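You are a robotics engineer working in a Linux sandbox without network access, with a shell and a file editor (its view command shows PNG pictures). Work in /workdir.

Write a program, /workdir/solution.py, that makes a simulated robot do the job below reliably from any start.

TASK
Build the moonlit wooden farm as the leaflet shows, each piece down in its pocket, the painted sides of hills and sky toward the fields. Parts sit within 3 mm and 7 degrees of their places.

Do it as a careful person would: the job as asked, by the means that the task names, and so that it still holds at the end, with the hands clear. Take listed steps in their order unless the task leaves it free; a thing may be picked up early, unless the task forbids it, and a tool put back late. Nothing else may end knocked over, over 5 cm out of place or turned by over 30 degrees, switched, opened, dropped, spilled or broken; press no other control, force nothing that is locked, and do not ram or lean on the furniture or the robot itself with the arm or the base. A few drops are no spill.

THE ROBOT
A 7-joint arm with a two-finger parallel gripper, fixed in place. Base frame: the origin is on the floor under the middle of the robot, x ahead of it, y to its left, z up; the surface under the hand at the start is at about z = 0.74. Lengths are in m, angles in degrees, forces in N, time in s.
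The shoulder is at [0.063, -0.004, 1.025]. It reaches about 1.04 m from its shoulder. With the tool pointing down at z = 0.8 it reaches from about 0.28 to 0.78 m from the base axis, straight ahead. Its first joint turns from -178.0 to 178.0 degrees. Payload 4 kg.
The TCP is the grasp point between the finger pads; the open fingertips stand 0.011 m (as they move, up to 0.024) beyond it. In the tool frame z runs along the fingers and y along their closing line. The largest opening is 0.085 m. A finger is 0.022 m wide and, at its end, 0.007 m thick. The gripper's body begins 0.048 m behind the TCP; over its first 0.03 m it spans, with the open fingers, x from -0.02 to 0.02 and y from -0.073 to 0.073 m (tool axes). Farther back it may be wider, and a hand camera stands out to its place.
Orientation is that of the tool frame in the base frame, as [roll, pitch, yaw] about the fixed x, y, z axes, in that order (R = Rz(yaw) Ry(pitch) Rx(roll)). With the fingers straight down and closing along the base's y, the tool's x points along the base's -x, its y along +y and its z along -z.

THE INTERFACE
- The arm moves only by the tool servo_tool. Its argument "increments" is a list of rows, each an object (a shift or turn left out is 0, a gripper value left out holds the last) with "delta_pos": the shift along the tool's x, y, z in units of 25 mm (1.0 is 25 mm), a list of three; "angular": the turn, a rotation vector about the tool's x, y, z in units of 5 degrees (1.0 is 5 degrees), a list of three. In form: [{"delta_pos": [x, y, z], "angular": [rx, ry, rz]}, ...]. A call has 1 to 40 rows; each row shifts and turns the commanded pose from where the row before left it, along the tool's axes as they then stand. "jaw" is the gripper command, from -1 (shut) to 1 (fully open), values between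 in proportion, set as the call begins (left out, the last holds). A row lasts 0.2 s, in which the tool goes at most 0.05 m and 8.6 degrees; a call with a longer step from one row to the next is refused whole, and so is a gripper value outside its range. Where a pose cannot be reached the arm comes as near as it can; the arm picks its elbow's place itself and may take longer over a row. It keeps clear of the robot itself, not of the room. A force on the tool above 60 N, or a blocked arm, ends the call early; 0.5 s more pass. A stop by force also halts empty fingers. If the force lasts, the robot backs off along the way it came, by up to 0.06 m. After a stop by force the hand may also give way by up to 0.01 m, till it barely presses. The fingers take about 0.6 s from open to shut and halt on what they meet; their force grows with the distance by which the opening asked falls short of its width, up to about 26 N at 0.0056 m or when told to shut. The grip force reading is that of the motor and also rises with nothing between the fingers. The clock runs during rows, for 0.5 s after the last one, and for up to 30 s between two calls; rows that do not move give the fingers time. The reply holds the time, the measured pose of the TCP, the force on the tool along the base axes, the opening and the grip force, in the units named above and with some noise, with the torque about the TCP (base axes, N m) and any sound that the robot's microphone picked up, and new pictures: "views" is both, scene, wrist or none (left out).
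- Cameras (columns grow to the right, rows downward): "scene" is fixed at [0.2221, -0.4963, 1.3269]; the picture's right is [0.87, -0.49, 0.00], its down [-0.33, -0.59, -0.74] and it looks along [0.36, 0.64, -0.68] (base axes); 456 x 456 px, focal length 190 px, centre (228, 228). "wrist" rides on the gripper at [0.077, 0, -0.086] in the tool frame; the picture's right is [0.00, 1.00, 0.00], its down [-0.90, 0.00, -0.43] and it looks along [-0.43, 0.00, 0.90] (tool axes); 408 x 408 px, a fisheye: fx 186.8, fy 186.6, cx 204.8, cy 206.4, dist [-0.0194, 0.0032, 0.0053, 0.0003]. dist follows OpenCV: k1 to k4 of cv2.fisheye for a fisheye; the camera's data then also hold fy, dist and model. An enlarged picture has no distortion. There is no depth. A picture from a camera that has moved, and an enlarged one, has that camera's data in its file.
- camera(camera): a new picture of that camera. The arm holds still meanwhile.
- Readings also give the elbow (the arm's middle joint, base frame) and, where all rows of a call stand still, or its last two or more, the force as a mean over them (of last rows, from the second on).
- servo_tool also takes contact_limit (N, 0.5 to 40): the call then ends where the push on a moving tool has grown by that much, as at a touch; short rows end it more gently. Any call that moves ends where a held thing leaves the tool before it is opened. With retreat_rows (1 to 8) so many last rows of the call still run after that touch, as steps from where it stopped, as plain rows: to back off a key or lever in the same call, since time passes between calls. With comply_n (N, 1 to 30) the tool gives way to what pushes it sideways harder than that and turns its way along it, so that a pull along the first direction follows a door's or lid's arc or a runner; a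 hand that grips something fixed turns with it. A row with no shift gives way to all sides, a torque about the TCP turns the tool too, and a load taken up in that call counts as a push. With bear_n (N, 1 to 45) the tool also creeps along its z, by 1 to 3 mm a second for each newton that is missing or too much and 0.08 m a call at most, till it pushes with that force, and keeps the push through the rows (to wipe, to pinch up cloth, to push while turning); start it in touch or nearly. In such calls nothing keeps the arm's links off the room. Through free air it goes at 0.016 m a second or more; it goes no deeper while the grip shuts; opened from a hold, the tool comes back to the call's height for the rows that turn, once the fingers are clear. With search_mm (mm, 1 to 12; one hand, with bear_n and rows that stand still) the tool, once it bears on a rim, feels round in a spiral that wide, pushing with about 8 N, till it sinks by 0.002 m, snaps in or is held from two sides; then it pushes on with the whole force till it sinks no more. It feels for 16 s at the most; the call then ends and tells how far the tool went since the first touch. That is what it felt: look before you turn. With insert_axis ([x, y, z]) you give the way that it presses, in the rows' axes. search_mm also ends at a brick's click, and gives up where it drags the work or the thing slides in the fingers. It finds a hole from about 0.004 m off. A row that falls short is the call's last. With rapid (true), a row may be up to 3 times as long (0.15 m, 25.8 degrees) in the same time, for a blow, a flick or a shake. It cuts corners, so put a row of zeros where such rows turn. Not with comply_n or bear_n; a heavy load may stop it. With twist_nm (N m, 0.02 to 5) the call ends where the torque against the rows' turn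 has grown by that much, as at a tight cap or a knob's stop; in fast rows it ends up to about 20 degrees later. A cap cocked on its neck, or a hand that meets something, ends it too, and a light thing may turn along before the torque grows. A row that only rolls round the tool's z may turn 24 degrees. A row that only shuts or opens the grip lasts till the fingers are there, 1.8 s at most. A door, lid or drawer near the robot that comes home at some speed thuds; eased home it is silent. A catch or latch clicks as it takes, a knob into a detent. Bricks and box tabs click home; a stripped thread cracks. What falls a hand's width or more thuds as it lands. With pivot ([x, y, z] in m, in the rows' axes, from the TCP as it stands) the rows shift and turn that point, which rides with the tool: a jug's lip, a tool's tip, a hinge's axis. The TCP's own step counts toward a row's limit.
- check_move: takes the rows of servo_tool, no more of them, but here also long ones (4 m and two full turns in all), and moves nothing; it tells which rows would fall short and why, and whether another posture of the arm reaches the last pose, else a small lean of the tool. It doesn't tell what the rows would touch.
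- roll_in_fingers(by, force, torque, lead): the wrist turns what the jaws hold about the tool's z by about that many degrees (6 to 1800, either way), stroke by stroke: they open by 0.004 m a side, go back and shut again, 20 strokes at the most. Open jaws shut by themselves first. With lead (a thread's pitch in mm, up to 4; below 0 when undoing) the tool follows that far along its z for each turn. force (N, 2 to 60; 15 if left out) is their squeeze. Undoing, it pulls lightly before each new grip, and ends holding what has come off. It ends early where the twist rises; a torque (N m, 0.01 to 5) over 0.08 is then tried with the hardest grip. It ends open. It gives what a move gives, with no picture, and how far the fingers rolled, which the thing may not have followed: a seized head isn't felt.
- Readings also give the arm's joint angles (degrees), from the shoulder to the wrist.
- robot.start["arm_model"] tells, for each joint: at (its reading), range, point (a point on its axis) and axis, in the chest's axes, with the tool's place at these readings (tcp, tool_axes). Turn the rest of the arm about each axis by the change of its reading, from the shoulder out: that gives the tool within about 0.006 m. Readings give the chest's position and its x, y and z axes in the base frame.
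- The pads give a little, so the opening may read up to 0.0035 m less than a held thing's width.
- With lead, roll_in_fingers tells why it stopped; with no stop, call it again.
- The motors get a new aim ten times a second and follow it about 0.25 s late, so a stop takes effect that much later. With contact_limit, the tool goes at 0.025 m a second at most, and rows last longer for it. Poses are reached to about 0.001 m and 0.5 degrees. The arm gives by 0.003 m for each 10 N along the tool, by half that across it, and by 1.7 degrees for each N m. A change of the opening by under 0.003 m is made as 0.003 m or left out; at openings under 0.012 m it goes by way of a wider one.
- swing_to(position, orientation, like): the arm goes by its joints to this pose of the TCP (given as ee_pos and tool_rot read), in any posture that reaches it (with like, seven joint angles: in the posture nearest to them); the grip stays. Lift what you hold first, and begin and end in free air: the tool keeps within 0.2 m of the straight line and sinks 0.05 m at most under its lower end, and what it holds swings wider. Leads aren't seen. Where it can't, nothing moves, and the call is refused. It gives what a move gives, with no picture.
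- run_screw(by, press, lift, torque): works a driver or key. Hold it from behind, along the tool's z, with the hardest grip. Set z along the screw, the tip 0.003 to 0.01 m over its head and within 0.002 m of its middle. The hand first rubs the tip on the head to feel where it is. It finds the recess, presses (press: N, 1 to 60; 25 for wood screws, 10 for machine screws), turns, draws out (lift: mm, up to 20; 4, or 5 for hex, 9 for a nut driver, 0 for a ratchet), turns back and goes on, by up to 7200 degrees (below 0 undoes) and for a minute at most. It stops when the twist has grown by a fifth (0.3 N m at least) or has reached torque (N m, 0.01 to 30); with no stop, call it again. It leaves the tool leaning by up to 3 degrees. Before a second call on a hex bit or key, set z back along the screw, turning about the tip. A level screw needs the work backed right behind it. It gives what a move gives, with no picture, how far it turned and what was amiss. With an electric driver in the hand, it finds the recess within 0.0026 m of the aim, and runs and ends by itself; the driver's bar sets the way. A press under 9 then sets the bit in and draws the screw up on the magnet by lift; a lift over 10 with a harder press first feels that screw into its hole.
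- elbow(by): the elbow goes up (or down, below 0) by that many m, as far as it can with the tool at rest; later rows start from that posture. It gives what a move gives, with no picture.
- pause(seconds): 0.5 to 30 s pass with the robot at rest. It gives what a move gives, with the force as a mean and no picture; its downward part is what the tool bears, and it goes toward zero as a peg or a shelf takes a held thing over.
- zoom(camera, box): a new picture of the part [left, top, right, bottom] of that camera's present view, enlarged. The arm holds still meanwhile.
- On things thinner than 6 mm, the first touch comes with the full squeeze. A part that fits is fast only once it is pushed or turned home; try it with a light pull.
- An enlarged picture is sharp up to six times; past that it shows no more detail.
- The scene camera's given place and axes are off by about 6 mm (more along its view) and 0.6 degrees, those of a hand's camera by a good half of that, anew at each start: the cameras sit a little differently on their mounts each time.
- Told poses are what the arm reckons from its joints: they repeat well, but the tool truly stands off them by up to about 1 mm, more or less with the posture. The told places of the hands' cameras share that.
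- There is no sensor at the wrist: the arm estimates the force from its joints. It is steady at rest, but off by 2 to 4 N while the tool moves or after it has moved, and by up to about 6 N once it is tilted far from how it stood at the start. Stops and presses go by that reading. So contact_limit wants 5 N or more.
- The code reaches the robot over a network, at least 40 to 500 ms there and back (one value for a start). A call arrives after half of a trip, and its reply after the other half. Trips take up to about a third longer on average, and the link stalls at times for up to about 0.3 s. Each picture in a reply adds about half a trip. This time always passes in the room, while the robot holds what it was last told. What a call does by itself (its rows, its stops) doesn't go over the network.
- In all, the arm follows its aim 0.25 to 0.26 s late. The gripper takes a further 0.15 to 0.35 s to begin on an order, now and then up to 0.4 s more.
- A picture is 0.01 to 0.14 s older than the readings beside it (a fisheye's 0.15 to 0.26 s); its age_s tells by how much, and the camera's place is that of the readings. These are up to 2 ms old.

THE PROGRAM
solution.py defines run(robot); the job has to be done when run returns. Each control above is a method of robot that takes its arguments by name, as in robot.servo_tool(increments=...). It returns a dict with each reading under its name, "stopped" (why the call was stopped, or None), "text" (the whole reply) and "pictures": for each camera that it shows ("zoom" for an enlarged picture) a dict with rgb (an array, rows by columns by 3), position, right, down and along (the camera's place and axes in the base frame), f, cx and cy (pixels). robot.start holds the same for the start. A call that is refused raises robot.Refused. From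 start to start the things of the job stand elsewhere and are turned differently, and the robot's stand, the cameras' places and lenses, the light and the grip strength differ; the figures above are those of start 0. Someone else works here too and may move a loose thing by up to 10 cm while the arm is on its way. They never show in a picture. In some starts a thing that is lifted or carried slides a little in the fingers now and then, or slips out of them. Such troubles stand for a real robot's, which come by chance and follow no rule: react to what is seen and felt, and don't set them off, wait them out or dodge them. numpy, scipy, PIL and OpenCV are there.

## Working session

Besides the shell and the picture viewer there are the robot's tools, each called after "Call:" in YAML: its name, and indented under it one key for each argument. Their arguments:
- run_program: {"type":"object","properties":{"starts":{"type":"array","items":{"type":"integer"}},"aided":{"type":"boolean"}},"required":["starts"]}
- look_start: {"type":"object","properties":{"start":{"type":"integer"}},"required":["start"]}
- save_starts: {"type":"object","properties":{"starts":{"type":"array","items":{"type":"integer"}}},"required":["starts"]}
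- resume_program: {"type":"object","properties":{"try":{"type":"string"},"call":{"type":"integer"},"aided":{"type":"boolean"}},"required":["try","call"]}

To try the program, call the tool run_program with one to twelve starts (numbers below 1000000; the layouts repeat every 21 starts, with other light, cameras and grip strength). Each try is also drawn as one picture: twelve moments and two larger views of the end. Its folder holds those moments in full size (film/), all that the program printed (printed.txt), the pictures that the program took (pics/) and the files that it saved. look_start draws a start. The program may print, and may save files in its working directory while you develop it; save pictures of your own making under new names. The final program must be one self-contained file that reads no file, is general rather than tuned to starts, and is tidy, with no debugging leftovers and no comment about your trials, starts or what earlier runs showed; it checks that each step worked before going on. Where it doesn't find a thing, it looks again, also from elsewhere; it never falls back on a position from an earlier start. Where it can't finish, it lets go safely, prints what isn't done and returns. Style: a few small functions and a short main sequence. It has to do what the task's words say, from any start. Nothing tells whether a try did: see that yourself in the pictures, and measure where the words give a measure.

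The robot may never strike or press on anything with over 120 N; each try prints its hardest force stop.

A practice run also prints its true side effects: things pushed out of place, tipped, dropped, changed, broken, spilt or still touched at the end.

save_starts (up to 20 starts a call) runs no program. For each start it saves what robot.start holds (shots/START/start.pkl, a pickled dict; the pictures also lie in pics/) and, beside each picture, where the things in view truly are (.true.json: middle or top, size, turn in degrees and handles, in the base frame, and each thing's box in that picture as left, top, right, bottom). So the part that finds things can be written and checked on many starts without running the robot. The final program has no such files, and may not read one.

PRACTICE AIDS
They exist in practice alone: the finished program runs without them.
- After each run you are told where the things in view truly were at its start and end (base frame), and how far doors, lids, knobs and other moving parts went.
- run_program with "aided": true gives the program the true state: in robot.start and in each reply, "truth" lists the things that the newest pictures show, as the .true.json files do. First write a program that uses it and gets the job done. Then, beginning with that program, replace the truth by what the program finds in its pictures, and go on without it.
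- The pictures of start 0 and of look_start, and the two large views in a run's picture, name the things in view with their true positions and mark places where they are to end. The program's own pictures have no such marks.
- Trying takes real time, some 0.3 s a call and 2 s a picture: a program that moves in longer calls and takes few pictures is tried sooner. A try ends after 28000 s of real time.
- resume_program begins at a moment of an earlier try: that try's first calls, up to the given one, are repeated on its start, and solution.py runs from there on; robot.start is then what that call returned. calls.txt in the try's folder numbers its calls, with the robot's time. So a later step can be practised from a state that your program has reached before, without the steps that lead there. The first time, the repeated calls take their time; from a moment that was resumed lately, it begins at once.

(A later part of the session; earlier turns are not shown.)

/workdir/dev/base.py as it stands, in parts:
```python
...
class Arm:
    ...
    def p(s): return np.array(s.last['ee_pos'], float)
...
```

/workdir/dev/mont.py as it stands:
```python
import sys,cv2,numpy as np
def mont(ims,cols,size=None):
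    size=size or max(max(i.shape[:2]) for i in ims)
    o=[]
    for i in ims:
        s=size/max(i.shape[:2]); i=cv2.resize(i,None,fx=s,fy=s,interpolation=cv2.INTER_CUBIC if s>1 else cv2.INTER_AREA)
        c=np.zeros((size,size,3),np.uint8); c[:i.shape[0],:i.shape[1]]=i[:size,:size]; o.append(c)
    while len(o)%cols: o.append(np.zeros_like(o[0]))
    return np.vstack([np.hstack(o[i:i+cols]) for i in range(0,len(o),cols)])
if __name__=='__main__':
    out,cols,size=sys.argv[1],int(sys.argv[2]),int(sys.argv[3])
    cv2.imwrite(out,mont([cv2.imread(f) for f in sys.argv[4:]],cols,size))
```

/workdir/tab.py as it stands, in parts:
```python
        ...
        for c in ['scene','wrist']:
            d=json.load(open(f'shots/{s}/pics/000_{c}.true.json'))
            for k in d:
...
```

```bash
cd /workdir && python3 - <<'E'
import pickle,cv2,sys
sys.path.insert(0,'dev')
from mont import mont
L=pickle.load(open('runs/008_start0/log.pkl','rb'))
ims=[]
for i,l in enumerate(L):
    im=l['pic']['rgb'][:,:,::-1]
    im=(im if l['tag']=='hand' else im[::-1,::-1]).copy();cv2.putText(im,f"{i} {l['tag']}",(5,20),0,.7,(0,255,255),2);ims.append(im)
cv2.imwrite('pics/m1.png',mont(ims,5,330))
E
```

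```text
(no output)
```

View /workdir/pics/m1.png

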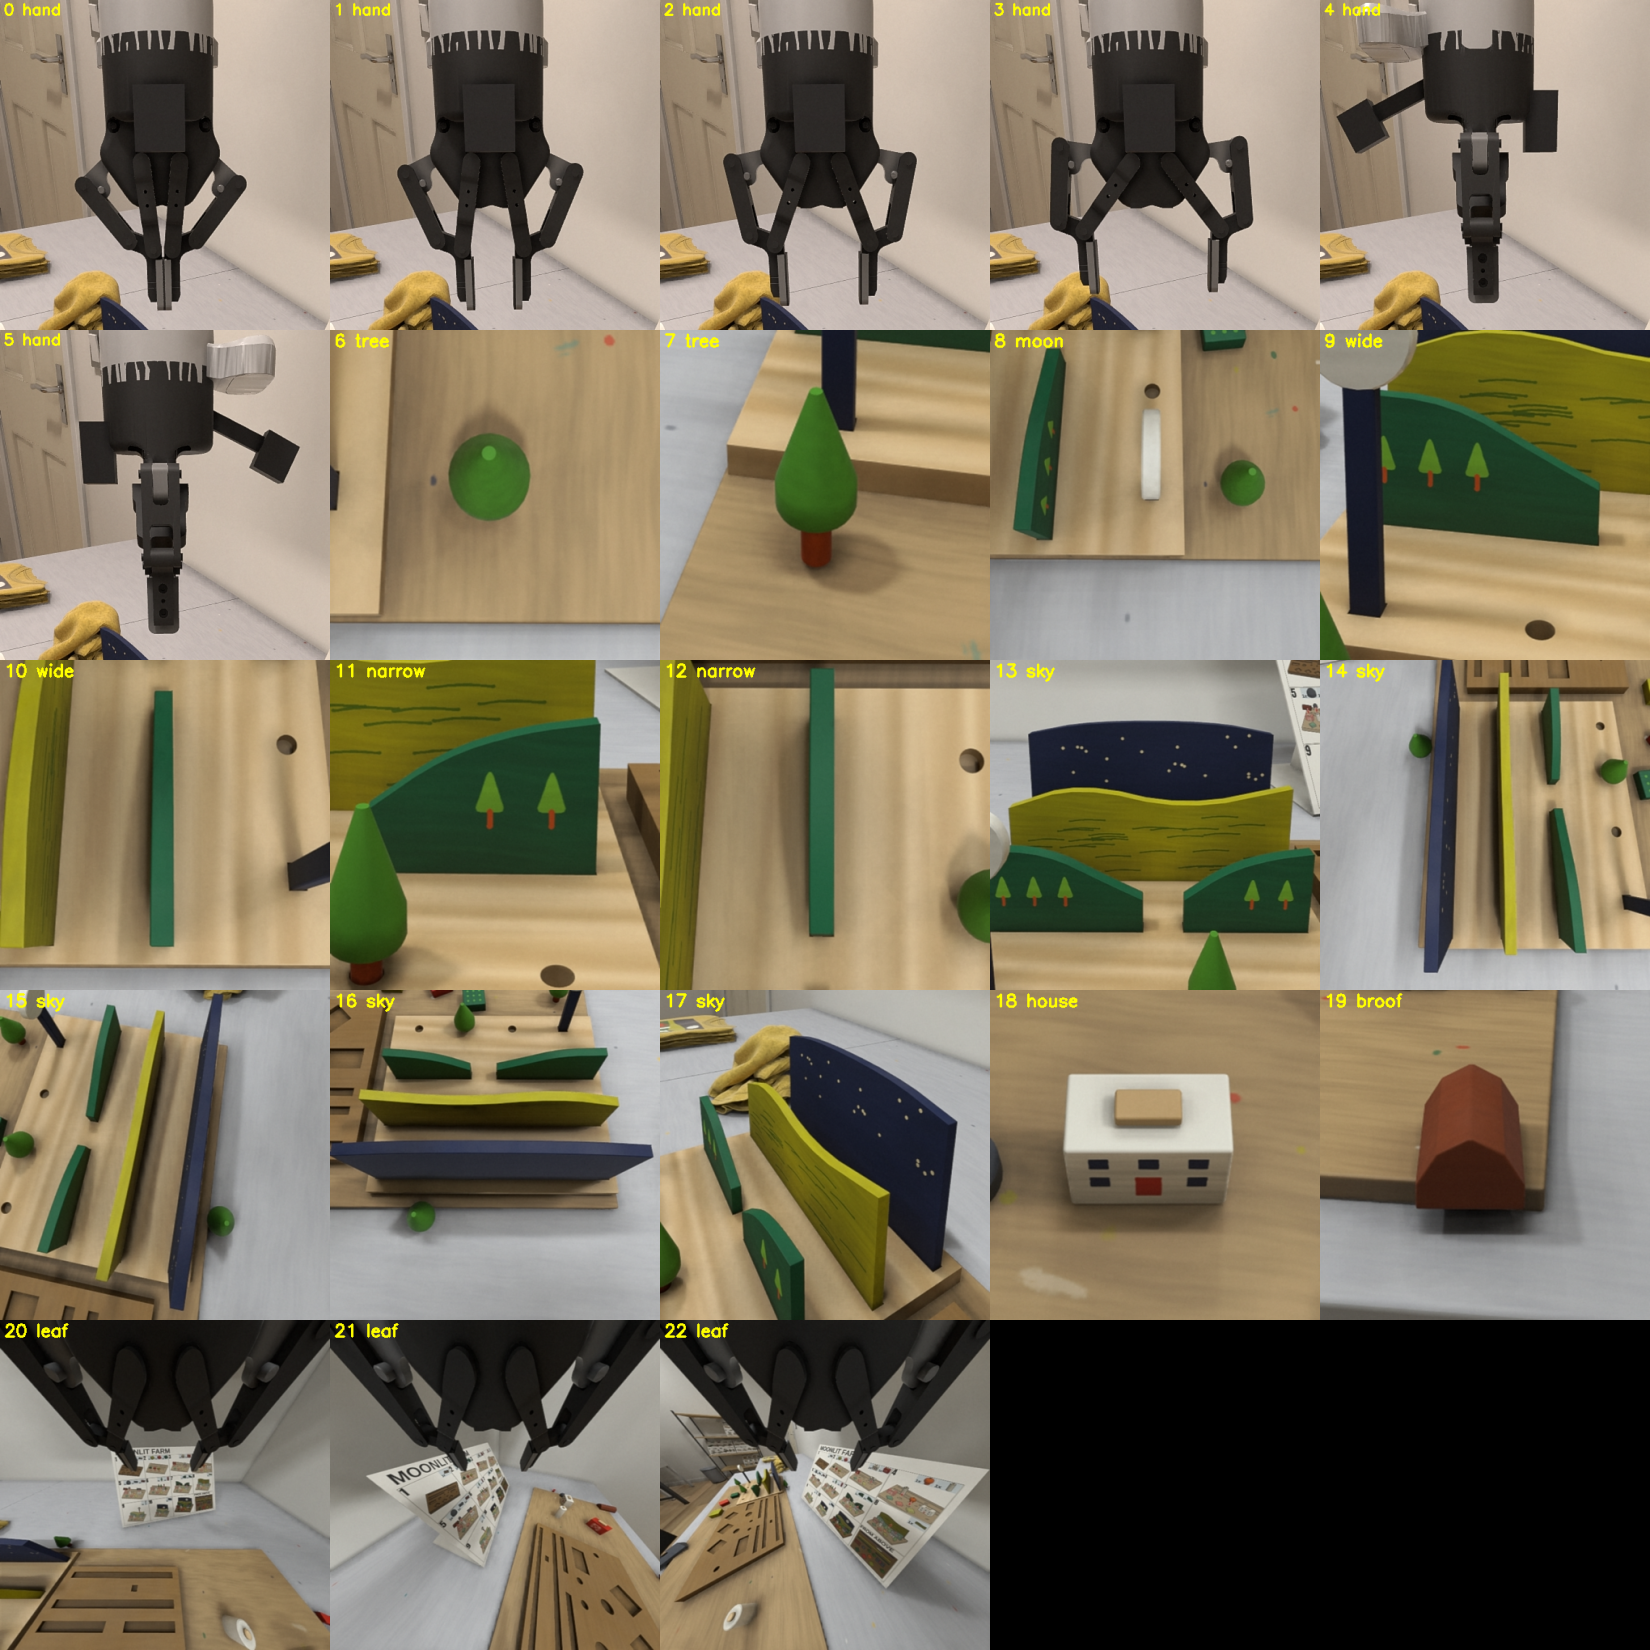

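```bash
cd /workdir && cat > dev/meas.py <<'E'
import pickle,cv2,sys,numpy as np
from scipy.spatial.transform import Rotation as Rot
sys.path.insert(0,'dev')
from mont import mont
M=np.array([-2.3,-.8,-3.5,0,.05,-.12])
def cam(l):
    m=M*(l['tag']!='hand');p=l['pic'];A=np.array([p['right'],p['down'],p['along']]).T
    return p['position']+A@m[:3]/1000, A@Rot.from_rotvec(np.radians(m[3:6])).as_matrix()
def proj(l,P):
    o,A=cam(l);q=(P-o)@A;p=l['pic']
    return p['f']*q[...,:2]/q[...,2:]+[p['cx']-.5,p['cy']-.5]
def ortho(l,o,ex,ey,xr,yr,s,grid=10,gam=1):
    xs=np.arange(xr[0],xr[1],1/s);ys=np.arange(yr[1],yr[0],-1/s)
    P=np.array(o)+xs[None,:,None]*np.array(ex)/1000+ys[:,None,None]*np.array(ey)/1000
    u=proj(l,P).astype(np.float32);im=cv2.remap(l['pic']['rgb'][:,:,::-1],u[...,0],u[...,1],cv2.INTER_CUBIC)
    if not grid: return im,xs,ys
    im=(255*(im/255.)**gam).astype(np.uint8);g=im.copy()
    for x in range(-300,300,grid):
        c=int((x-xr[0])*s);cv2.line(g,(c,0),(c,9999),(255,255,0),1)
        if x%(2*grid)==0: cv2.putText(im,str(x),(c+1,12),0,.4,(255,0,255),1);cv2.putText(g,str(x),(c+1,12),0,.4,(255,0,255),1)
        r=int((yr[1]-x)*s);cv2.line(g,(0,r),(9999,r),(255,255,0),1)
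        if x%(2*grid)==0: cv2.putText(im,str(x),(1,r-1),0,.4,(255,0,255),1);cv2.putText(g,str(x),(1,r-1),0,.4,(255,0,255),1)
    return cv2.addWeighted(im,.7,g,.3,0)
L8=pickle.load(open('runs/008_start0/log.pkl','rb'));L7=pickle.load(open('runs/007_start0/log.pkl','rb'))
if __name__=='__main__':
    ims=[ortho(L8[i],L8[i]['p'],L8[i]['R'][:,k],-L8[i]['R'][:,2],(-110,110),(-30,190),2.4,10,.55) for i,k in((0,1),(3,1),(5,0))]
    def side(l,P,r,h,s):
        d=cam(l)[0]-P;e=np.cross([0,0,1],d);e/=np.linalg.norm(e);return ortho(l,P,e,[0,0,1],(-r,r),(-8,h),s,5)
    ims+=[side(L8[7],np.array([.363,.414,.749]),40,72,6.6)]
    ims+=[ortho(L8[13],[.5885,.326,.753],[0,1,0],[0,0,1],(-130,130),(-20,150),2,10),ortho(L8[13],[.5335,.326,.753],[0,1,0],[0,0,1],(-130,130),(-20,150),2,10)]
    cv2.imwrite('pics/m1.png',mont(ims,3,528))
    for name,i,o,w,test in [('sky',13,[.5885,.326,.753],120,lambda h:(h[...,0]>100)&(h[...,0]<135)&(h[...,1]>60)),('olive',13,[.5335,.326,.753],120,lambda h:(h[...,0]>24)&(h[...,0]<50)&(h[...,1]>120)),
        ('wide',9,[.4785,.388,.753],57,lambda h:(h[...,0]>55)&(h[...,0]<95)&(h[...,1]>70)),('wide',13,[.4785,.388,.753],57,lambda h:(h[...,0]>55)&(h[...,0]<95)&(h[...,1]>70)),('narrow',11,[.4785,.256,.753],45,lambda h:(h[...,0]>55)&(h[...,0]<95)&(h[...,1]>70))]:
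        o=np.array(o)+[.009,0,0]
        im,xs,ys=ortho(L8[i],o,[0,1,0],[0,0,1],(-w,w+.1),(20,150),4,0);m=test(cv2.cvtColor(im,cv2.COLOR_BGR2HSV))
        print(name,[(int(xs[k]),float(ys[m[:,k].argmax()])) for k in np.linspace(8,len(xs)-9,13).astype(int)])
E
python3 dev/meas.py
```

```text
sky [(-118, 127.0), (-98, 131.0), (-78, 134.75), (-59, 136.75), (-39, 138.25), (-19, 139.25), (0, 139.25), (19, 139.25), (39, 138.75), (59, 137.5), (78, 135.75), (98, 132.5), (118, 128.5)]
olive [(-118, 94.75), (-98, 92.0), (-78, 88.0), (-59, 84.0), (-39, 82.0), (-19, 82.25), (0, 84.5), (19, 88.75), (39, 92.5), (59, 94.0), (78, 92.5), (98, 87.25), (118, 79.0)]
wide [(-55, 35.5), (-46, 40.5), (-36, 45.0), (-27, 50.0), (-18, 54.75), (-9, 60.25), (0, 64.75), (9, 68.25), (18, 70.75), (27, 72.25), (36, 73.0), (45, 73.25), (55, 150.0)]
wide [(-55, 150.0), (-46, 39.5), (-36, 44.75), (-27, 49.5), (-18, 54.5), (-9, 59.5), (0, 64.25), (9, 67.75), (18, 70.5), (27, 72.0), (36, 72.5), (45, 57.0), (55, 46.25)]
narrow [(-43, 71.0), (-36, 70.5), (-28, 69.5), (-21, 68.5), (-14, 67.0), (-7, 65.25), (0, 63.25), (7, 60.75), (14, 57.75), (21, 53.75), (28, 49.25), (35, 44.0), (43, 38.5)]
```

View /workdir/pics/m1.png

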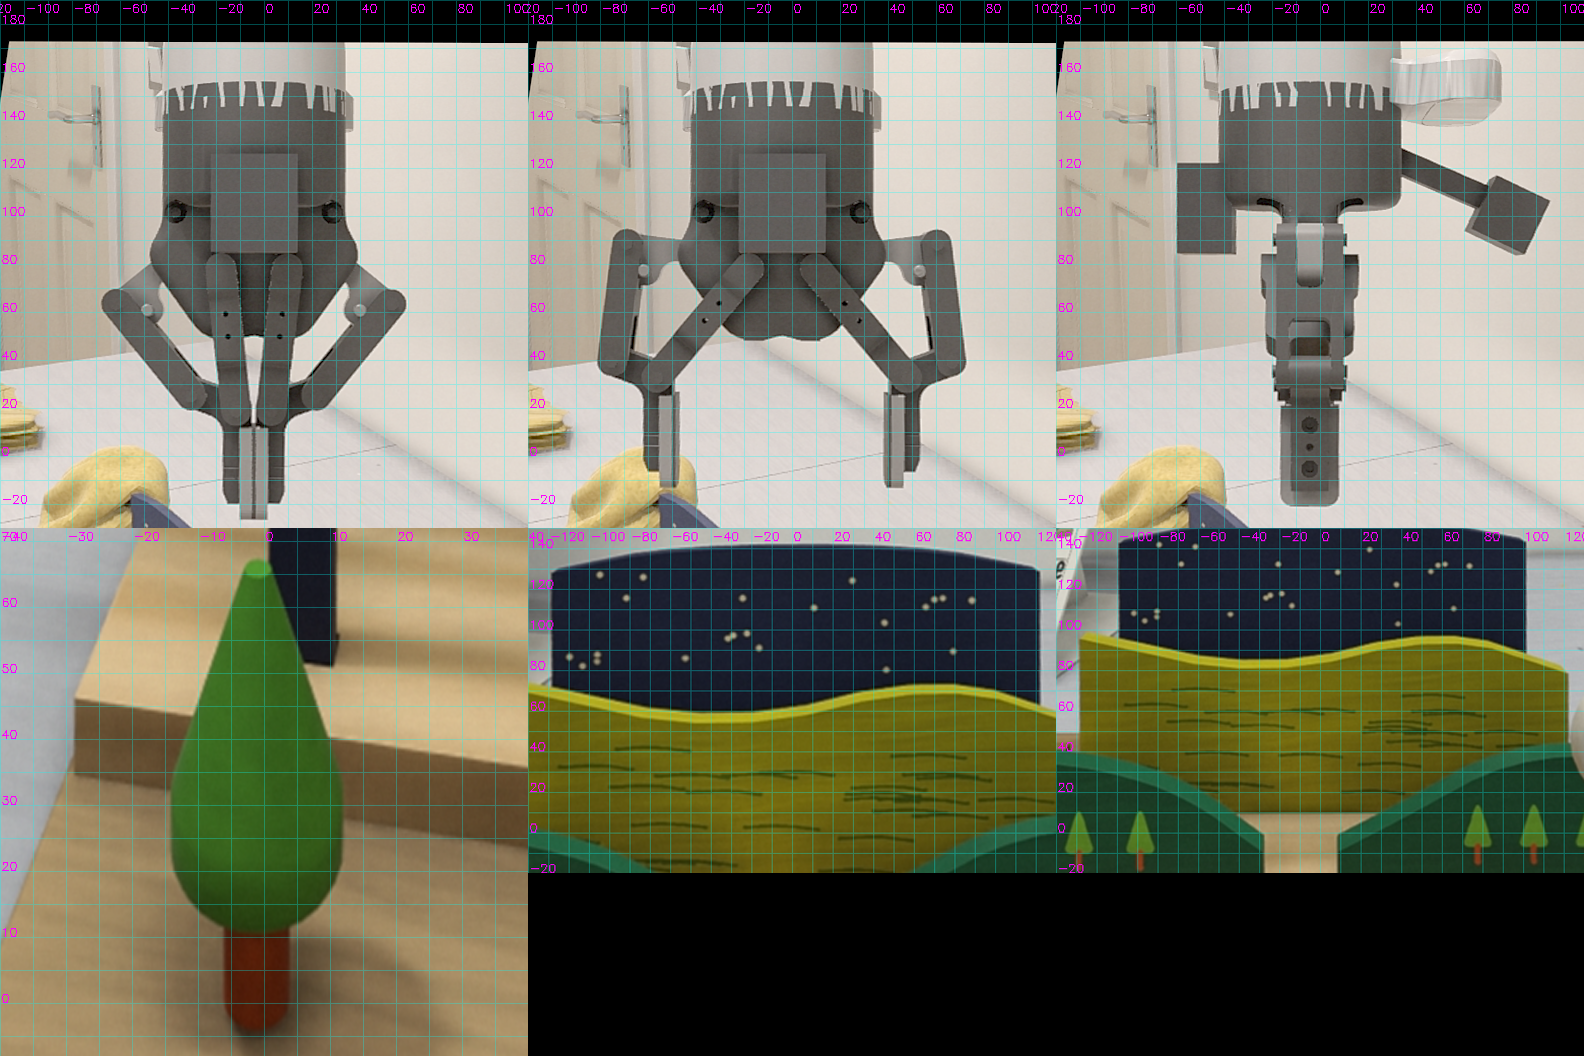

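```bash
cd /workdir
mkdir -p src && cat > src/10_geometry.py <<'E'
"""Builds the moonlit wooden farm in the order of its leaflet, guided by the hand camera."""
import itertools

import cv2
import numpy as np
from scipy.optimize import least_squares
from scipy.spatial import ConvexHull
from scipy.spatial.transform import Rotation

MM = 0.001
X, Y, Z = np.eye(3)


class Failed(Exception):
    """A step did not work."""


# ---------------------------------------------------------------- poses

def frame(rotation=np.eye(3), position=(0, 0, 0)):
    pose = np.eye(4)
    pose[:3, :3], pose[:3, 3] = rotation, position
    return pose


def shift(x=0.0, y=0.0, z=0.0):
    return frame(position=(x, y, z))


def turn(axis, degrees):
    return frame(cv2.Rodrigues(np.radians(degrees) * np.asarray(axis, float))[0])


def nudge(step):
    """The pose for a shift (mm) and a rotation vector (degrees)."""
    return shift(*np.asarray(step[:3]) * MM) @ turn(step[3:6], 1.0)


def inverse(pose):
    return frame(pose[:3, :3].T, -pose[:3, :3].T @ pose[:3, 3])


def apply(pose, points):
    return np.asarray(points) @ pose[:3, :3].T + pose[:3, 3]


def unit(vectors):
    return vectors / np.maximum(np.linalg.norm(vectors, axis=-1, keepdims=True), 1e-12)


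def angle(a, b):
    return np.degrees(np.arccos(np.clip(unit(a) @ unit(b), -1, 1)))


def apart(a, b):
    """The distance (m) and the angle (degrees) between two poses."""
    cosine = (np.trace(a[:3, :3].T @ b[:3, :3]) - 1) / 2
    return np.linalg.norm(a[:3, 3] - b[:3, 3]), np.degrees(np.arccos(np.clip(cosine, -1, 1)))


E
cat > src/30_view.py <<'E'
# ---------------------------------------------------------------- pictures

class View:
    """A picture with its camera; mount corrects the camera's told pose."""

    def __init__(self, picture, mount=np.eye(4), gain=1.0):
        axes = Rotation.from_matrix(np.array([picture[k] for k in ("right", "down", "along")]).T)
        self.told = frame(axes.as_matrix(), picture["position"])
        self.pose = self.told @ mount
        self.focal = np.array([picture["f"], picture.get("fy", picture["f"])])
        self.centre = np.array([picture["cx"], picture["cy"]]) - 0.5
        self.distortion = picture.get("dist")
        self.rgb = (picture["rgb"] * gain).astype(np.float32)

    def project(self, points, pose=None):
        local = apply(inverse(self.pose if pose is None else pose), points)
        if self.distortion is None:
            return self.centre + self.focal * local[..., :2] / np.maximum(local[..., 2:], 5 * MM)
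        theta = np.arctan2(np.linalg.norm(local[..., :2], axis=-1, keepdims=True), local[..., 2:])
        radius = theta * np.polyval([*self.distortion[::-1], 1], theta ** 2)
        return self.centre + self.focal * radius * unit(local[..., :2])

    def on_level(self, pixels, height):
        rays = np.insert((pixels - self.centre) / self.focal, 2, 1.0, axis=-1) @ self.pose[:3, :3].T
        return self.pose[:3, 3] + rays * (height - self.pose[2, 3]) / rays[..., 2:]

    def shows(self, pixels, margin=3):
        return ((pixels > margin) & (pixels < np.array(self.rgb.shape[1::-1]) - 1 - margin)).all(-1)

    def sample(self, pixels):
        return cv2.remap(self.rgb, pixels.astype(np.float32), None, cv2.INTER_CUBIC)


E
cat > src/40_board.py <<'E'
# ---------------------------------------------------------------- the board

def pocket_outline(x, y, depth, width=None, yaw=0):
    """The corners of a pocket's rim, anticlockwise, in the board's frame."""
    if width is None:
        corners = ring(depth / 2, 0, 24)
    else:
        corners = np.array([(1, 1, 0), (-1, 1, 0), (-1, -1, 0), (1, -1, 0)]) * (depth / 2, width / 2, 0)
    return apply(shift(x, y) @ turn(Z, yaw), corners) * MM


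def rim_points(names):
    """Points on the rims of these pockets, and the rims' directions there."""
    points, directions = [], []
    for name in names:
        corners = pocket_outline(*POCKETS[name])
        for a, b in zip(corners, np.roll(corners, -1, 0)):
            count = int(np.linalg.norm(b - a) / (5 * MM)) + 1
            points += [a + (b - a) * (k + 0.5) / count for k in range(count)]
            directions += [unit(b - a)] * count
    return np.array(points), np.array(directions)


def match_board(view, cell=3 * MM):
    """The best match of the pocket pattern in a picture: its score and the board's pose."""
    grid = np.stack(np.meshgrid(np.arange(-0.4, 1.0, cell), np.arange(-0.95, 0.95, cell),
                                [TABLE_Z + BOARD_TOP], indexing="ij"), -1)[:, :, 0]
    top_view = cv2.GaussianBlur(view.sample(view.project(grid)), (0, 0), 0.8).clip(1)
    grey = np.log(top_view.mean(-1) + 10)
    wood = (top_view[..., 0] > 1.2 * top_view[..., 2]) & (top_view[..., 0] > 25)
    dark = (cv2.morphologyEx(grey, cv2.MORPH_CLOSE, np.ones((7, 7))) - grey).clip(0, 0.4) * wood
    best = (-1.0, None)
    for yaw in range(0, 360, 4):
        pattern = np.zeros((480, 480), np.float32)
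        for pocket in POCKETS.values():
            corners = np.round(apply(turn(Z, yaw), pocket_outline(*pocket))[:, 1::-1] / cell * 4 + 240)
            cv2.fillPoly(pattern, [corners.astype(np.int32)], 1.0 if pocket[2] < 20 else 0.3)
        pattern = cv2.GaussianBlur(pattern, (0, 0), 4)[::4, ::4]
        scores = cv2.matchTemplate(dark + 0.003, pattern, cv2.TM_CCORR_NORMED)
        row, column = np.unravel_index(scores.argmax(), scores.shape)
        if scores[row, column] > best[0]:
            best = (scores[row, column], shift(*grid[row + 60, column + 60]) @ turn(Z, yaw))
    return best


def find_rims(view, board, points, directions, reach):
    """Where rim points truly show, looking up to reach across the rim: points, pixels, normals."""
    pixels = view.project(apply(board, points))
    along = view.project(apply(board, points + MM * directions)) - pixels
    normals = unit(along[:, ::-1] * (-1, 1))
    span = max(2.5, reach / MM * np.median(np.linalg.norm(along, axis=1)))
    steps = np.arange(-span - 1, span + 1, 0.125)
    grey = np.log(view.sample(pixels[:, None] + steps[:, None] * normals[:, None]).mean(-1) + 400)
    rise = grey[:, 12:] - grey[:, :-12]
    best = rise.argmax(1)
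    good = (rise.max(1) > 0.008) & (best > 0) & (best < rise.shape[1] - 1) & view.shows(pixels, span + 2)
    return points[good], (pixels + steps[best + 6, None] * normals)[good], normals[good]


def fit_board(views, board, mount, reaches, board_play, mount_play, rims=None):
    """Adjusts the board's pose and the camera's mount, each within its play, to the rims in the views.

    Returns both, and the share of the rim points in sight that then fit.
    """
    points, directions = rim_points(POCKETS) if rims is None else rims
    play, step = np.r_[board_play, mount_play], np.zeros(12)

    def misfit(step):
        placed, mounted = board @ nudge((step * play)[:6]), mount @ nudge((step * play)[6:])
        return np.concatenate([((view.project(apply(placed, at), view.told @ mounted) - pixels) * normals).sum(1)
                               for view, (at, pixels, normals) in zip(views, found)] + [0.3 * step])

    for reach in reaches:
        for view in views:
            view.pose = view.told @ mount @ nudge((step * play)[6:])
        found = [find_rims(view, board @ nudge(step * play), points, directions, reach) for view in views]
        step = least_squares(misfit, step, loss="cauchy", f_scale=reach / MM * 0.4, max_nfev=15).x
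    fitting = np.sum(np.abs(misfit(step)[:-12]) < 1.5)
    board, mount = board @ nudge(step * play), mount @ nudge((step * play)[6:])
    in_sight = sum(view.shows(view.project(apply(board, points))).sum() for view in views)
    return board, mount, fitting / max(in_sight, 40)


E
cat > src/20_kit.py <<'E'
# ---------------------------------------------------------------- the kit (sizes in mm)

TABLE_Z = 0.74
MAT_TOP, BOARD_TOP = 9 * MM, 29 * MM

# In the board's frame x runs from the fields to the sky and y to the left.
# A pocket is (x, y, diameter) or (x, y, depth, width, turn).
POCKETS = {
    "green tile": (-70, 75, 31, 31, 45), "red tile": (-70, 15, 31, 31, 45), "olive tile": (-70, -45, 31, 31, 45),
    "farmhouse": (-6, -78, 27, 51, 0), "barn": (-13, 100, 27, 45, 0),
    "pumpkin": (-34, -15, 17), "silo": (-10, 48, 23),
    "left tree": (4, 5, 11), "middle tree": (4, -30, 11), "right tree": (-48, -112, 11),
    "wide hill": (30, 62.5, 10, 116, 0), "narrow hill": (30, -75, 10, 91, 0),
    "olive hill": (52, 0, 10, 241, 0), "moon": (71, -35, 9, 13, 0), "sky": (90, 0, 10, 241, 0),
}


def ring(radius, height, count=24):
    angles = np.linspace(0, 2 * np.pi, count, endpoint=False)
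    return np.c_[radius * np.cos(angles), radius * np.sin(angles), np.full(count, height)]


E
cat > dev/build.py <<'E'
import sys,glob
src=''.join(open(f).read() for f in sorted(glob.glob('/workdir/src/*.py')))
open('/workdir/dev/core.py','w').write(src)
extra=''.join(open(f'/workdir/dev/{f}.py').read() for f in sys.argv[1:] if f!='final')
if len(sys.argv)>1: open('/workdir/solution.py','w').write(src.rstrip()+'\n'+('\n\n'+extra if extra else ''))
E
python3 dev/build.py && cat > dev/t_board.py <<'E'
import sys,pickle,time,json;sys.path.insert(0,'dev')
from core import *
np.set_printoptions(suppress=True,precision=2)
for s in range(23):
    d=pickle.load(open(f'shots/{s}/start.pkl','rb'));t=time.time()
    sky=[x for x in json.load(open(f'shots/{s}/pics/000_scene.true.json'))['things'] if 'sky' in x['name']][0]
    S=shift(*sky['centre'])@turn(Z,sky['yaw']+90);o=[]
    for c in ('wrist','scene'):
        v=View(d['pictures'][c]);sc,B=match_board(v)
        B,_,sh=fit_board([v],B,np.eye(4),[.005,.003],[10,10,.01,.01,.01,3],[1e-3]*6)
        r=inverse(S)@B;o+=[round(float(sc),2),round(sh,2),r[:2,3]*1000,round(np.degrees(np.arctan2(r[1,0],r[0,0])),1)]
    print(s,*o,round(time.time()-t,1))
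L=[l for l in pickle.load(open('runs/007_start0/log.pkl','rb')) if l['tag']=='multi']
for l in L:
    v=View(l['pic']);B,_,sh=fit_board([v],shift(.483,.046,.769),nudge([-2.3,-.8,-3.5,0,.05,-.12]),[.006,.003,.002,.001],[10,10,10,.01,.01,3],[1e-3]*6);print(v.focal,B[:3,3]*1000,sh)
E
python3 dev/t_board.py
```

```text
0 0.71 0.96 [-116.76 -277.74] -0.0 0.51 0.5 [-457.41  202.3 ] 2.3 0.9
1 0.72 0.99 [-112.35 -281.53] -0.2 0.68 1.0 [-108.88 -276.4 ] 0.3 0.8
2 0.72 0.99 [-116.6 -277.1] 0.3 0.56 0.93 [-118.36 -283.84] 0.6 0.8
3 0.74 1.0 [-112.88 -281.83] 0.1 0.69 1.0 [-125.22 -275.67] -0.5 0.8
4 0.64 1.0 [-118.69 -283.77] -0.0 0.49 0.55 [-208.44   -0.6 ] -0.3 0.8
5 0.77 1.0 [-115.94 -282.37] -0.3 0.63 0.74 [-132.56 -261.87] -0.3 0.8
6 0.62 0.97 [-120.8  -285.02] -0.0 0.53 0.44 [-144.61  -25.4 ] -1.2 0.9
7 0.78 1.0 [-118.53 -278.69] 0.0 0.49 0.88 [-108.98 -277.85] -0.2 0.9
8 0.66 0.99 [-116.33 -281.04] 0.1 0.66 1.0 [-119.66 -279.19] -0.0 0.9
9 0.68 0.99 [-115.76 -281.38] 0.1 0.64 0.99 [-112.19 -272.56] -0.2 0.9
10 0.68 0.98 [-124.64 -279.83] 0.1 0.63 0.95 [-130.96 -281.42] 0.4 0.9
11 0.73 0.94 [-117.11 -280.13] -0.5 0.63 0.98 [-116.84 -265.4 ] -0.4 0.9
12 0.74 0.99 [-118.41 -276.37] 0.2 0.65 0.99 [-120.56 -282.11] -0.4 0.9
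13 0.76 0.98 [-115.02 -279.62] -0.0 0.5 0.39 [-1077.2    139.72] 179.7 0.9
14 0.61 0.62 [-700.96  379.2 ] 18.7 0.73 1.0 [-121.   -279.27] 0.9 0.9
15 0.71 0.98 [-119.73 -277.98] -0.1 0.52 0.59 [-151.8   -33.01] -0.4 0.9
16 0.66 0.68 [-758.61  399.54] 17.4 0.7 1.0 [-114.6  -283.08] 0.0 0.9
17 0.73 0.98 [-115.54 -286.95] -0.1 0.65 0.86 [-109.9  -292.36] 0.4 0.9
18 0.74 0.99 [-116.27 -283.97] 0.2 0.62 0.75 [-120.03 -256.76] -0.5 0.8
19 0.77 0.97 [-117.9  -277.51] -0.1 0.47 0.55 [-593.98  688.68] -160.6 0.9
20 0.75 1.0 [-122.07 -275.68] 0.1 0.62 0.98 [-114.88 -286.59] -0.0 0.8
21 0.71 0.97 [-118.51 -277.89] 0.5 0.47 0.59 [-24.25  12.38] -179.9 0.8
22 0.73 1.0 [-121.9  -273.88] -0.3 0.52 0.66 [-147.89  -44.28] -0.2 0.8
[220.9 220.9] [481.85  42.62 775.43] 0.3030821917808219
[333. 333.] [481.77  41.96 776.82] 0.24910394265232974
[553.5 553.5] [481.19  42.73 778.83] 0.16569767441860464
[914.1 914.1] [482.68  44.   788.02] 0.09302325581395349
[914.1 914.1] [481.03  46.78 796.19] 0.13934426229508196
[220.9 220.9] [481.62  42.26 776.21] 0.3202054794520548
```

```bash
cd /workdir && cat > dev/t2.py <<'E'
import sys,pickle,time,json;sys.path.insert(0,'dev')
from core import *
np.set_printoptions(suppress=True,precision=2)
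L=[l for l in pickle.load(open('runs/007_start0/log.pkl','rb')) if l['tag']=='multi']
for l in L:
    v=View(l['pic']);B,_,sh=fit_board([v],shift(.483,.046,.769)@shift(0,0,0),nudge([-2.3,-.8,-3.5,0,.05,-.12]),[.003,.002,.001],[10,10,10,.01,.01,3],[1e-3]*6);print(v.focal,B[:3,3]*1000,sh)
print(match_board(View(L[0]['pic']))[1][:3,3])
im=np.full((560,1100,3),255,np.uint8)
def px(p): return (int(520-p[1]*1000),int(260-p[0]*1000))
for s in range(21):
    T=[x for c in('scene','wrist') for x in json.load(open(f'shots/{s}/pics/000_{c}.true.json'))['things']]
    sky=[x for x in T if 'sky' in x['name']][0]
    B=inverse(shift(*sky['centre'])@turn(Z,sky['yaw']+90)@shift(-.118,-.28))
    print(s,(apply(B,[.06,0,0])[:2]*1000).round(),end=' ')
    for t in T:
        c=(0,150,0) if 'tree' in t['name'] else (0,0,255) if 'tile' in t['name'] else (255,0,0)
        cv2.putText(im,str(s) if t['size'][0]<.06 and 'moon' not in t['name'] else 'P',px(apply(B,t['centre'])),0,.35,c,2 if t['tilt']>5 else 1)
for p in POCKETS.values(): cv2.polylines(im,[np.array([px(q) for q in pocket_outline(*p)])],True,(0,0,0))
for y in range(-500,600,100):
    for x in range(-200,300,100): cv2.drawMarker(im,px((x/1000,y/1000)),(150,150,150),0,8)
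cv2.imwrite('pics/m1.png',im)
E
python3 dev/t2.py
```

```text
[220.9 220.9] [483.3   47.1  768.77] 0.3715753424657534
[333. 333.] [483.64  47.04 769.19] 0.2688356164383562
[553.5 553.5] [485.14  46.62 760.62] 0.21666666666666667
[914.1 914.1] [485.21  50.43 758.77] 0.14864864864864866
[914.1 914.1] [485.15  49.48 759.27] 0.14093959731543623
[220.9 220.9] [483.24  47.09 769.  ] 0.3664383561643836
[0.48 0.05 0.77]
0 [-415.  -46.] 1 [-533.   -4.] 2 [-433.  -53.] 3 [-432.   47.] 4 [-365.    4.] 5 [-433.  -53.] 6 [-583.  -88.] 7 [-365.  -96.] 8 [-533.   47.] 9 [-483.  -54.] 10 [-482.   -4.] 11 [-533.  -54.] 12 [-482.   -4.] 13 [-482.   -4.] 14 [-483.  -54.] 15 [-433. -104.] 16 [-533.   47.] 17 [-433.  -53.] 18 [-433. -104.] 19 [-433.   -4.] 20 [-483.  -54.] 
```

View /workdir/pics/m1.png

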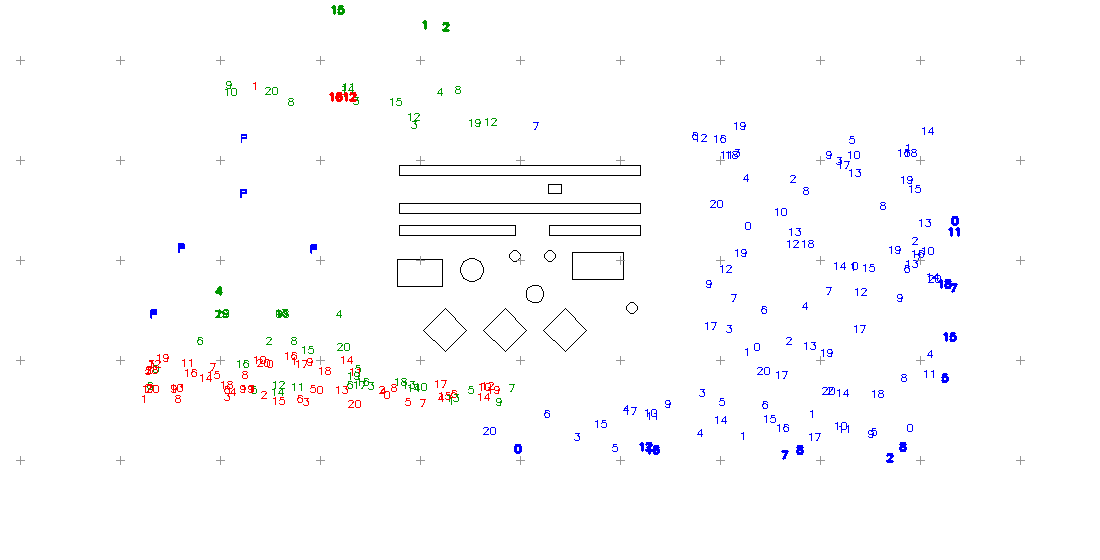

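```bash
cd /workdir
cat > src/50_arm.py <<'E'
# ---------------------------------------------------------------- the arm

DOWN = turn(X, 180)


class Arm:
    """Moves the tool between poses and knows which poses it can reach."""

    def __init__(self, robot):
        self.robot, self.state = robot, robot.start
        self.aim = self.pose
        model = robot.start["arm_model"]
        chest = frame(np.transpose(robot.start["chest axes"]), robot.start["chest position"])
        self.rest, self.limits = np.radians(model["at"]), np.radians(model["range"]) + (0.07, -0.07)
        self.hinges, self.axes = apply(chest, model["point"]), unit(np.array(model["axis"]) @ chest[:3, :3].T)
        self.tool = chest @ frame(np.transpose(model["tool_axes"]), model["tcp"])

    @property
    def pose(self):
        return frame(Rotation.from_euler("xyz", self.state["tool_rot"], degrees=True).as_matrix(), self.state["ee_pos"])

    def forward(self, joints):
        """The tool's pose and the Jacobian at these joint angles."""
        chain, hinges, axes = np.eye(4), [], []
        for hinge, axis, change in zip(self.hinges, self.axes, joints - self.rest):
            hinges.append(apply(chain, hinge))
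            axes.append(chain[:3, :3] @ axis)
            rotation = cv2.Rodrigues(axis * change)[0]
            chain = chain @ frame(rotation, hinge - rotation @ hinge)
        pose = chain @ self.tool
        return pose, np.vstack([np.cross(axes, pose[:3, 3] - hinges).T, 0.3 * np.transpose(axes)])

    def coordinates(self, pose):
        """A pose as position, lean from the vertical, and twist from 'camera away from the robot'."""
        lean = unit(np.cross(-Z, pose[:3, 2])) * angle(-Z, pose[:3, 2])
        heading = (turn(Z, -self.bearing(pose[:3, 3])) @ turn(lean, -1) @ pose)[:2, 0]
        return np.r_[pose[:3, 3], lean, np.degrees(np.arctan2(heading[1], heading[0]))]

    def pose_at(self, where):
        return shift(*where[:3]) @ turn(where[3:6], 1) @ turn(Z, self.bearing(where[:3]) + where[6]) @ DOWN

    def bearing(self, point):
        return np.degrees(np.arctan2(*(point - self.hinges[0])[1::-1]))

    def posture(self, pose):
        """Joint angles (degrees) that reach the pose with the elbow up, or None."""
        joints = np.radians([self.bearing(pose[:3, 3]), 35, 0, 80, 0, 65, -self.coordinates(pose)[6]])
        ease = np.array([1, 1, 0.2, 1, 1, 1, 1])
        for _ in range(25):
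            reached, jacobian = self.forward(joints)
            error = np.r_[pose[:3, 3] - reached[:3, 3], 0.3 * cv2.Rodrigues(pose[:3, :3] @ reached[:3, :3].T)[0].ravel()]
            if np.linalg.norm(error) < MM:
                inside = (joints > self.limits[:, 0]).all() and (joints < self.limits[:, 1]).all()
                return np.degrees(joints) if inside and joints[3] > np.radians(14) else None
            jacobian = jacobian * ease
            step = jacobian.T @ np.linalg.solve(jacobian @ jacobian.T + 1e-4 * np.eye(6), error) * ease
            joints = joints + step * min(1, 0.5 / np.abs(step).max())
        return None

    def way(self, start, end, pace=45 * MM, sweep=8.0):
        """The poses, a row apart, on a straight way that eases in and out."""
        a, b = self.coordinates(start), self.coordinates(end)
        for count in itertools.count(max(1, int(apart(start, end)[0] / pace))):
            speeds = np.minimum(np.minimum(np.arange(count), np.arange(count)[::-1]) + 1, 3)
            poses = [self.pose_at(a + (b - a) * share) for share in np.cumsum(speeds) / speeds.sum()]
            if (np.array([apart(p, q) for p, q in zip([start] + poses, poses)]) <= (pace, sweep)).all():
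                return poses

    def move(self, *targets, pace=45 * MM, rest=0, **options):
        """Goes through the targets and rests for some rows. Returns why it was stopped, or None."""
        poses = [self.aim]
        for target in targets:
            poses += self.way(poses[-1], target, pace)
        steps = [inverse(p) @ q for p, q in zip(poses, poses[1:])] + [np.eye(4)] * rest
        rows = [{"delta_pos": (step[:3, 3] / 0.025).tolist(),
                 "angular": (Rotation.from_matrix(step[:3, :3]).as_rotvec(degrees=True) / 5).tolist()} for step in steps]
        for first in range(0, len(rows), 40):
            self.state = self.robot.servo_tool(increments=rows[first:first + 40], **options)
            if self.state["stopped"]:
                break
        distance, degrees = apart(self.pose, poses[-1])
        self.aim = poses[-1] if distance < 2.5 * MM and degrees < 1 and not self.state["stopped"] else self.pose
        return self.state["stopped"]

    def grip(self, gap):
        self.move(rest=1, jaw=float(np.clip(gap / 0.0425 - 1, -1, 1)))
        return self.state["finger_gap"]


class Eye:
    """The hand camera."""

    def __init__(self, arm):
        self.arm, self.lens = arm, View(arm.robot.start["pictures"]["wrist"])
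        self.place = inverse(arm.pose) @ self.lens.told
        self.mount, self.gain = np.eye(4), 1.0

    def wide(self):
        return View(self.arm.robot.camera(camera="wrist")["pictures"]["wrist"], self.mount, self.gain)

    def zoom(self, point, radius):
        """An enlarged picture of what lies within radius of the point."""
        camera = self.arm.pose @ self.place @ self.mount
        middle = self.lens.project(point, camera)
        half = max(30.0, 0.9 * self.lens.focal[0] * np.arctan(radius / np.linalg.norm(point - camera[:3, 3])))
        middle = middle.clip(half, len(self.lens.rgb) - half)
        box = np.r_[middle - half, middle + half].round().astype(int).tolist()
        return View(self.arm.robot.zoom(camera="wrist", box=box)["pictures"]["zoom"], self.mount, self.gain)

    def vantage(self, point, offset, twist=0.0):
        """The tool pose that puts the camera at point + offset, with the point well clear of the fingers."""
        lean = unit(np.cross(Z, offset)) * angle(Z, offset)
        return self.arm.pose_at(np.r_[point + offset, lean, twist]) @ turn(Y, 15) @ shift(*-self.place[:3, 3])


E
cat > dev/hook.py <<'E'
import pickle as _pickle, time as _time, os as _os
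np.set_printoptions(suppress=True, precision=2, linewidth=200)
LOG = []
def _logged(method):
    def wrapped(self, *a, **k):
        v = method(self, *a, **k)
        LOG.append(dict(told=v.told, pose=v.pose, focal=v.focal, centre=v.centre, distortion=v.distortion, gain=self.gain, tool=self.arm.pose, args=a,
                        gap=self.arm.state['finger_gap'], time=self.arm.state['time'], q=self.arm.state['joint angles'],
                        png=cv2.imencode('.png', (v.rgb / self.gain).round().clip(0, 255).astype(np.uint8))[1]))
        v.index = len(LOG) - 1
        return v
    return wrapped
Eye.zoom, Eye.wide = _logged(Eye.zoom), _logged(Eye.wide)
def dump(**extra): _pickle.dump(dict(log=LOG, **extra), open('log.pkl', 'wb'))
E
cat > dev/gather.py <<'E'
def run(robot):
    t0 = _time.time()
    arm = Arm(robot); eye = Eye(arm)
    up = arm.pose.copy(); up[2, 3] = 1.08
    arm.move(up, eye.vantage(np.array([.45, 0, .74]), .45 * Z, 90), rest=2)
    sc, board = match_board(eye.wide())
    views = []
    for off, twist in (((0, 0, .26), 90), ((-.1, -.05, .2), 150), ((0, .12, .19), 60), ((.06, 0, .22), 0), ((0, -.12, .19), -60), ((-.1, .05, .2), -150)):
        T = eye.vantage(board[:3, 3], board[:3, :3] @ off, twist)
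        arm.move(T, rest=3); print(arm.posture(T), arm.state['joint angles'], apart(T, arm.pose))
        views.append(eye.zoom(board[:3, 3], .125))
        if len(views) == 1: board, _, sh = fit_board(views, board, eye.mount, [.006, .004, .002], [10, 10, 3, .01, .01, 3], [.01] * 6)
    board, eye.mount, sh = fit_board(views, board, eye.mount, [.006, .005, .004, .002, .001], [10, 10, 10, .01, .01, 3], [5, 5, 5, .5, .5, .5])
    print('CAL', sc, sh, board[:3, 3] * 1000, np.degrees(np.arctan2(board[1, 0], board[0, 0])), eye.mount[:3, 3] * 1000, Rotation.from_matrix(eye.mount[:3, :3]).as_rotvec(degrees=True))
    for x, y in ((-.1, -.33), (-.1, -.11), (-.1, .11), (-.1, .33), (.15, .33), (.15, .11), (.13, -.11), (.13, -.33)):
        P = apply(board, (x, y, -.02)); T = eye.vantage(P, .42 * Z, 0)
        arm.move(T, rest=3); print(arm.posture(T), arm.state['joint angles'], apart(T, arm.pose))
        eye.zoom(P, .22)
    eye.wide()
    P = apply(board, (.3, -.1, .05)); arm.move(eye.vantage(P, board[:3, :3] @ (-.2, 0, .36), 0), rest=2)
    eye.zoom(P, .22)
    dump(board=board, mount=eye.mount)
    print(_time.time() - t0)
E
python3 dev/build.py hook gather; sed -i 's/shift(.483/shift(.475/' dev/t2.py; python3 dev/t2.py | head -6; python3 - <<'E'
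import sys,pickle,types;sys.path.insert(0,'dev')
from core import *
np.set_printoptions(suppress=True,precision=2)
for s in (0,1):
    r=types.SimpleNamespace(start=pickle.load(open(f'shots/{s}/start.pkl','rb')));a=Arm(r)
    print(a.posture(a.pose),r.start['joint angles'],a.coordinates(a.pose),apart(a.pose,a.pose_at(a.coordinates(a.pose))))
e=Eye(a);T=e.vantage(np.array([.5,0,.74]),.4*Z);print(T@e.place,e.lens.project(np.array([.5,0,.74]),T@e.place))
E
```

```text
[220.9 220.9] [475.32  46.89 769.09] 1.0
[333. 333.] [475.29  46.99 769.17] 0.9845890410958904
[553.5 553.5] [475.16  47.03 769.24] 0.979002624671916
[914.1 914.1] [475.06  47.18 769.04] 0.9807692307692307
[914.1 914.1] [475.07  47.18 769.04] 0.9807692307692307
[220.9 220.9] [475.3   46.91 769.16] 1.0
None [40.1, 9.4, -5.6, 89.3, 1.0, 81.5, 134.3] [  0.33   0.27   1.08  -0.1   -0.     0.   135.11] (np.float64(0.0), np.float64(0.0))
None [-47.6, 14.5, 4.6, 80.1, -1.2, 85.4, -127.9] [   0.33   -0.32    1.1     0.     -0.      0.   -129.23] (np.float64(0.0), np.float64(0.0))
[[-0.   -0.98 -0.18  0.5 ]
 [-1.    0.    0.    0.  ]
 [-0.    0.18 -0.98  1.14]
 [ 0.    0.    0.    1.  ]] [204.6  171.88]
```

```bash
cd /workdir && sed -i 's/65, -self.coordinates/65, self.coordinates/' src/50_arm.py && python3 dev/build.py hook gather; python3 - <<'E'
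import sys,pickle,types;sys.path.insert(0,'dev')
from core import *
np.set_printoptions(suppress=True,precision=2)
for s in (0,1):
    r=types.SimpleNamespace(start=pickle.load(open(f'shots/{s}/start.pkl','rb')));a=Arm(r)
    print(a.posture(a.pose),r.start['joint angles'])
E
```

```text
[ 44.8    9.17  -0.04  89.45   0.08  81.45 135.25] [40.1, 9.4, -5.6, 89.3, 1.0, 81.5, 134.3]
[ -50.97   14.64   -0.02   80.01    0.01   85.35 -129.06] [-47.6, 14.5, 4.6, 80.1, -1.2, 85.4, -127.9]
```

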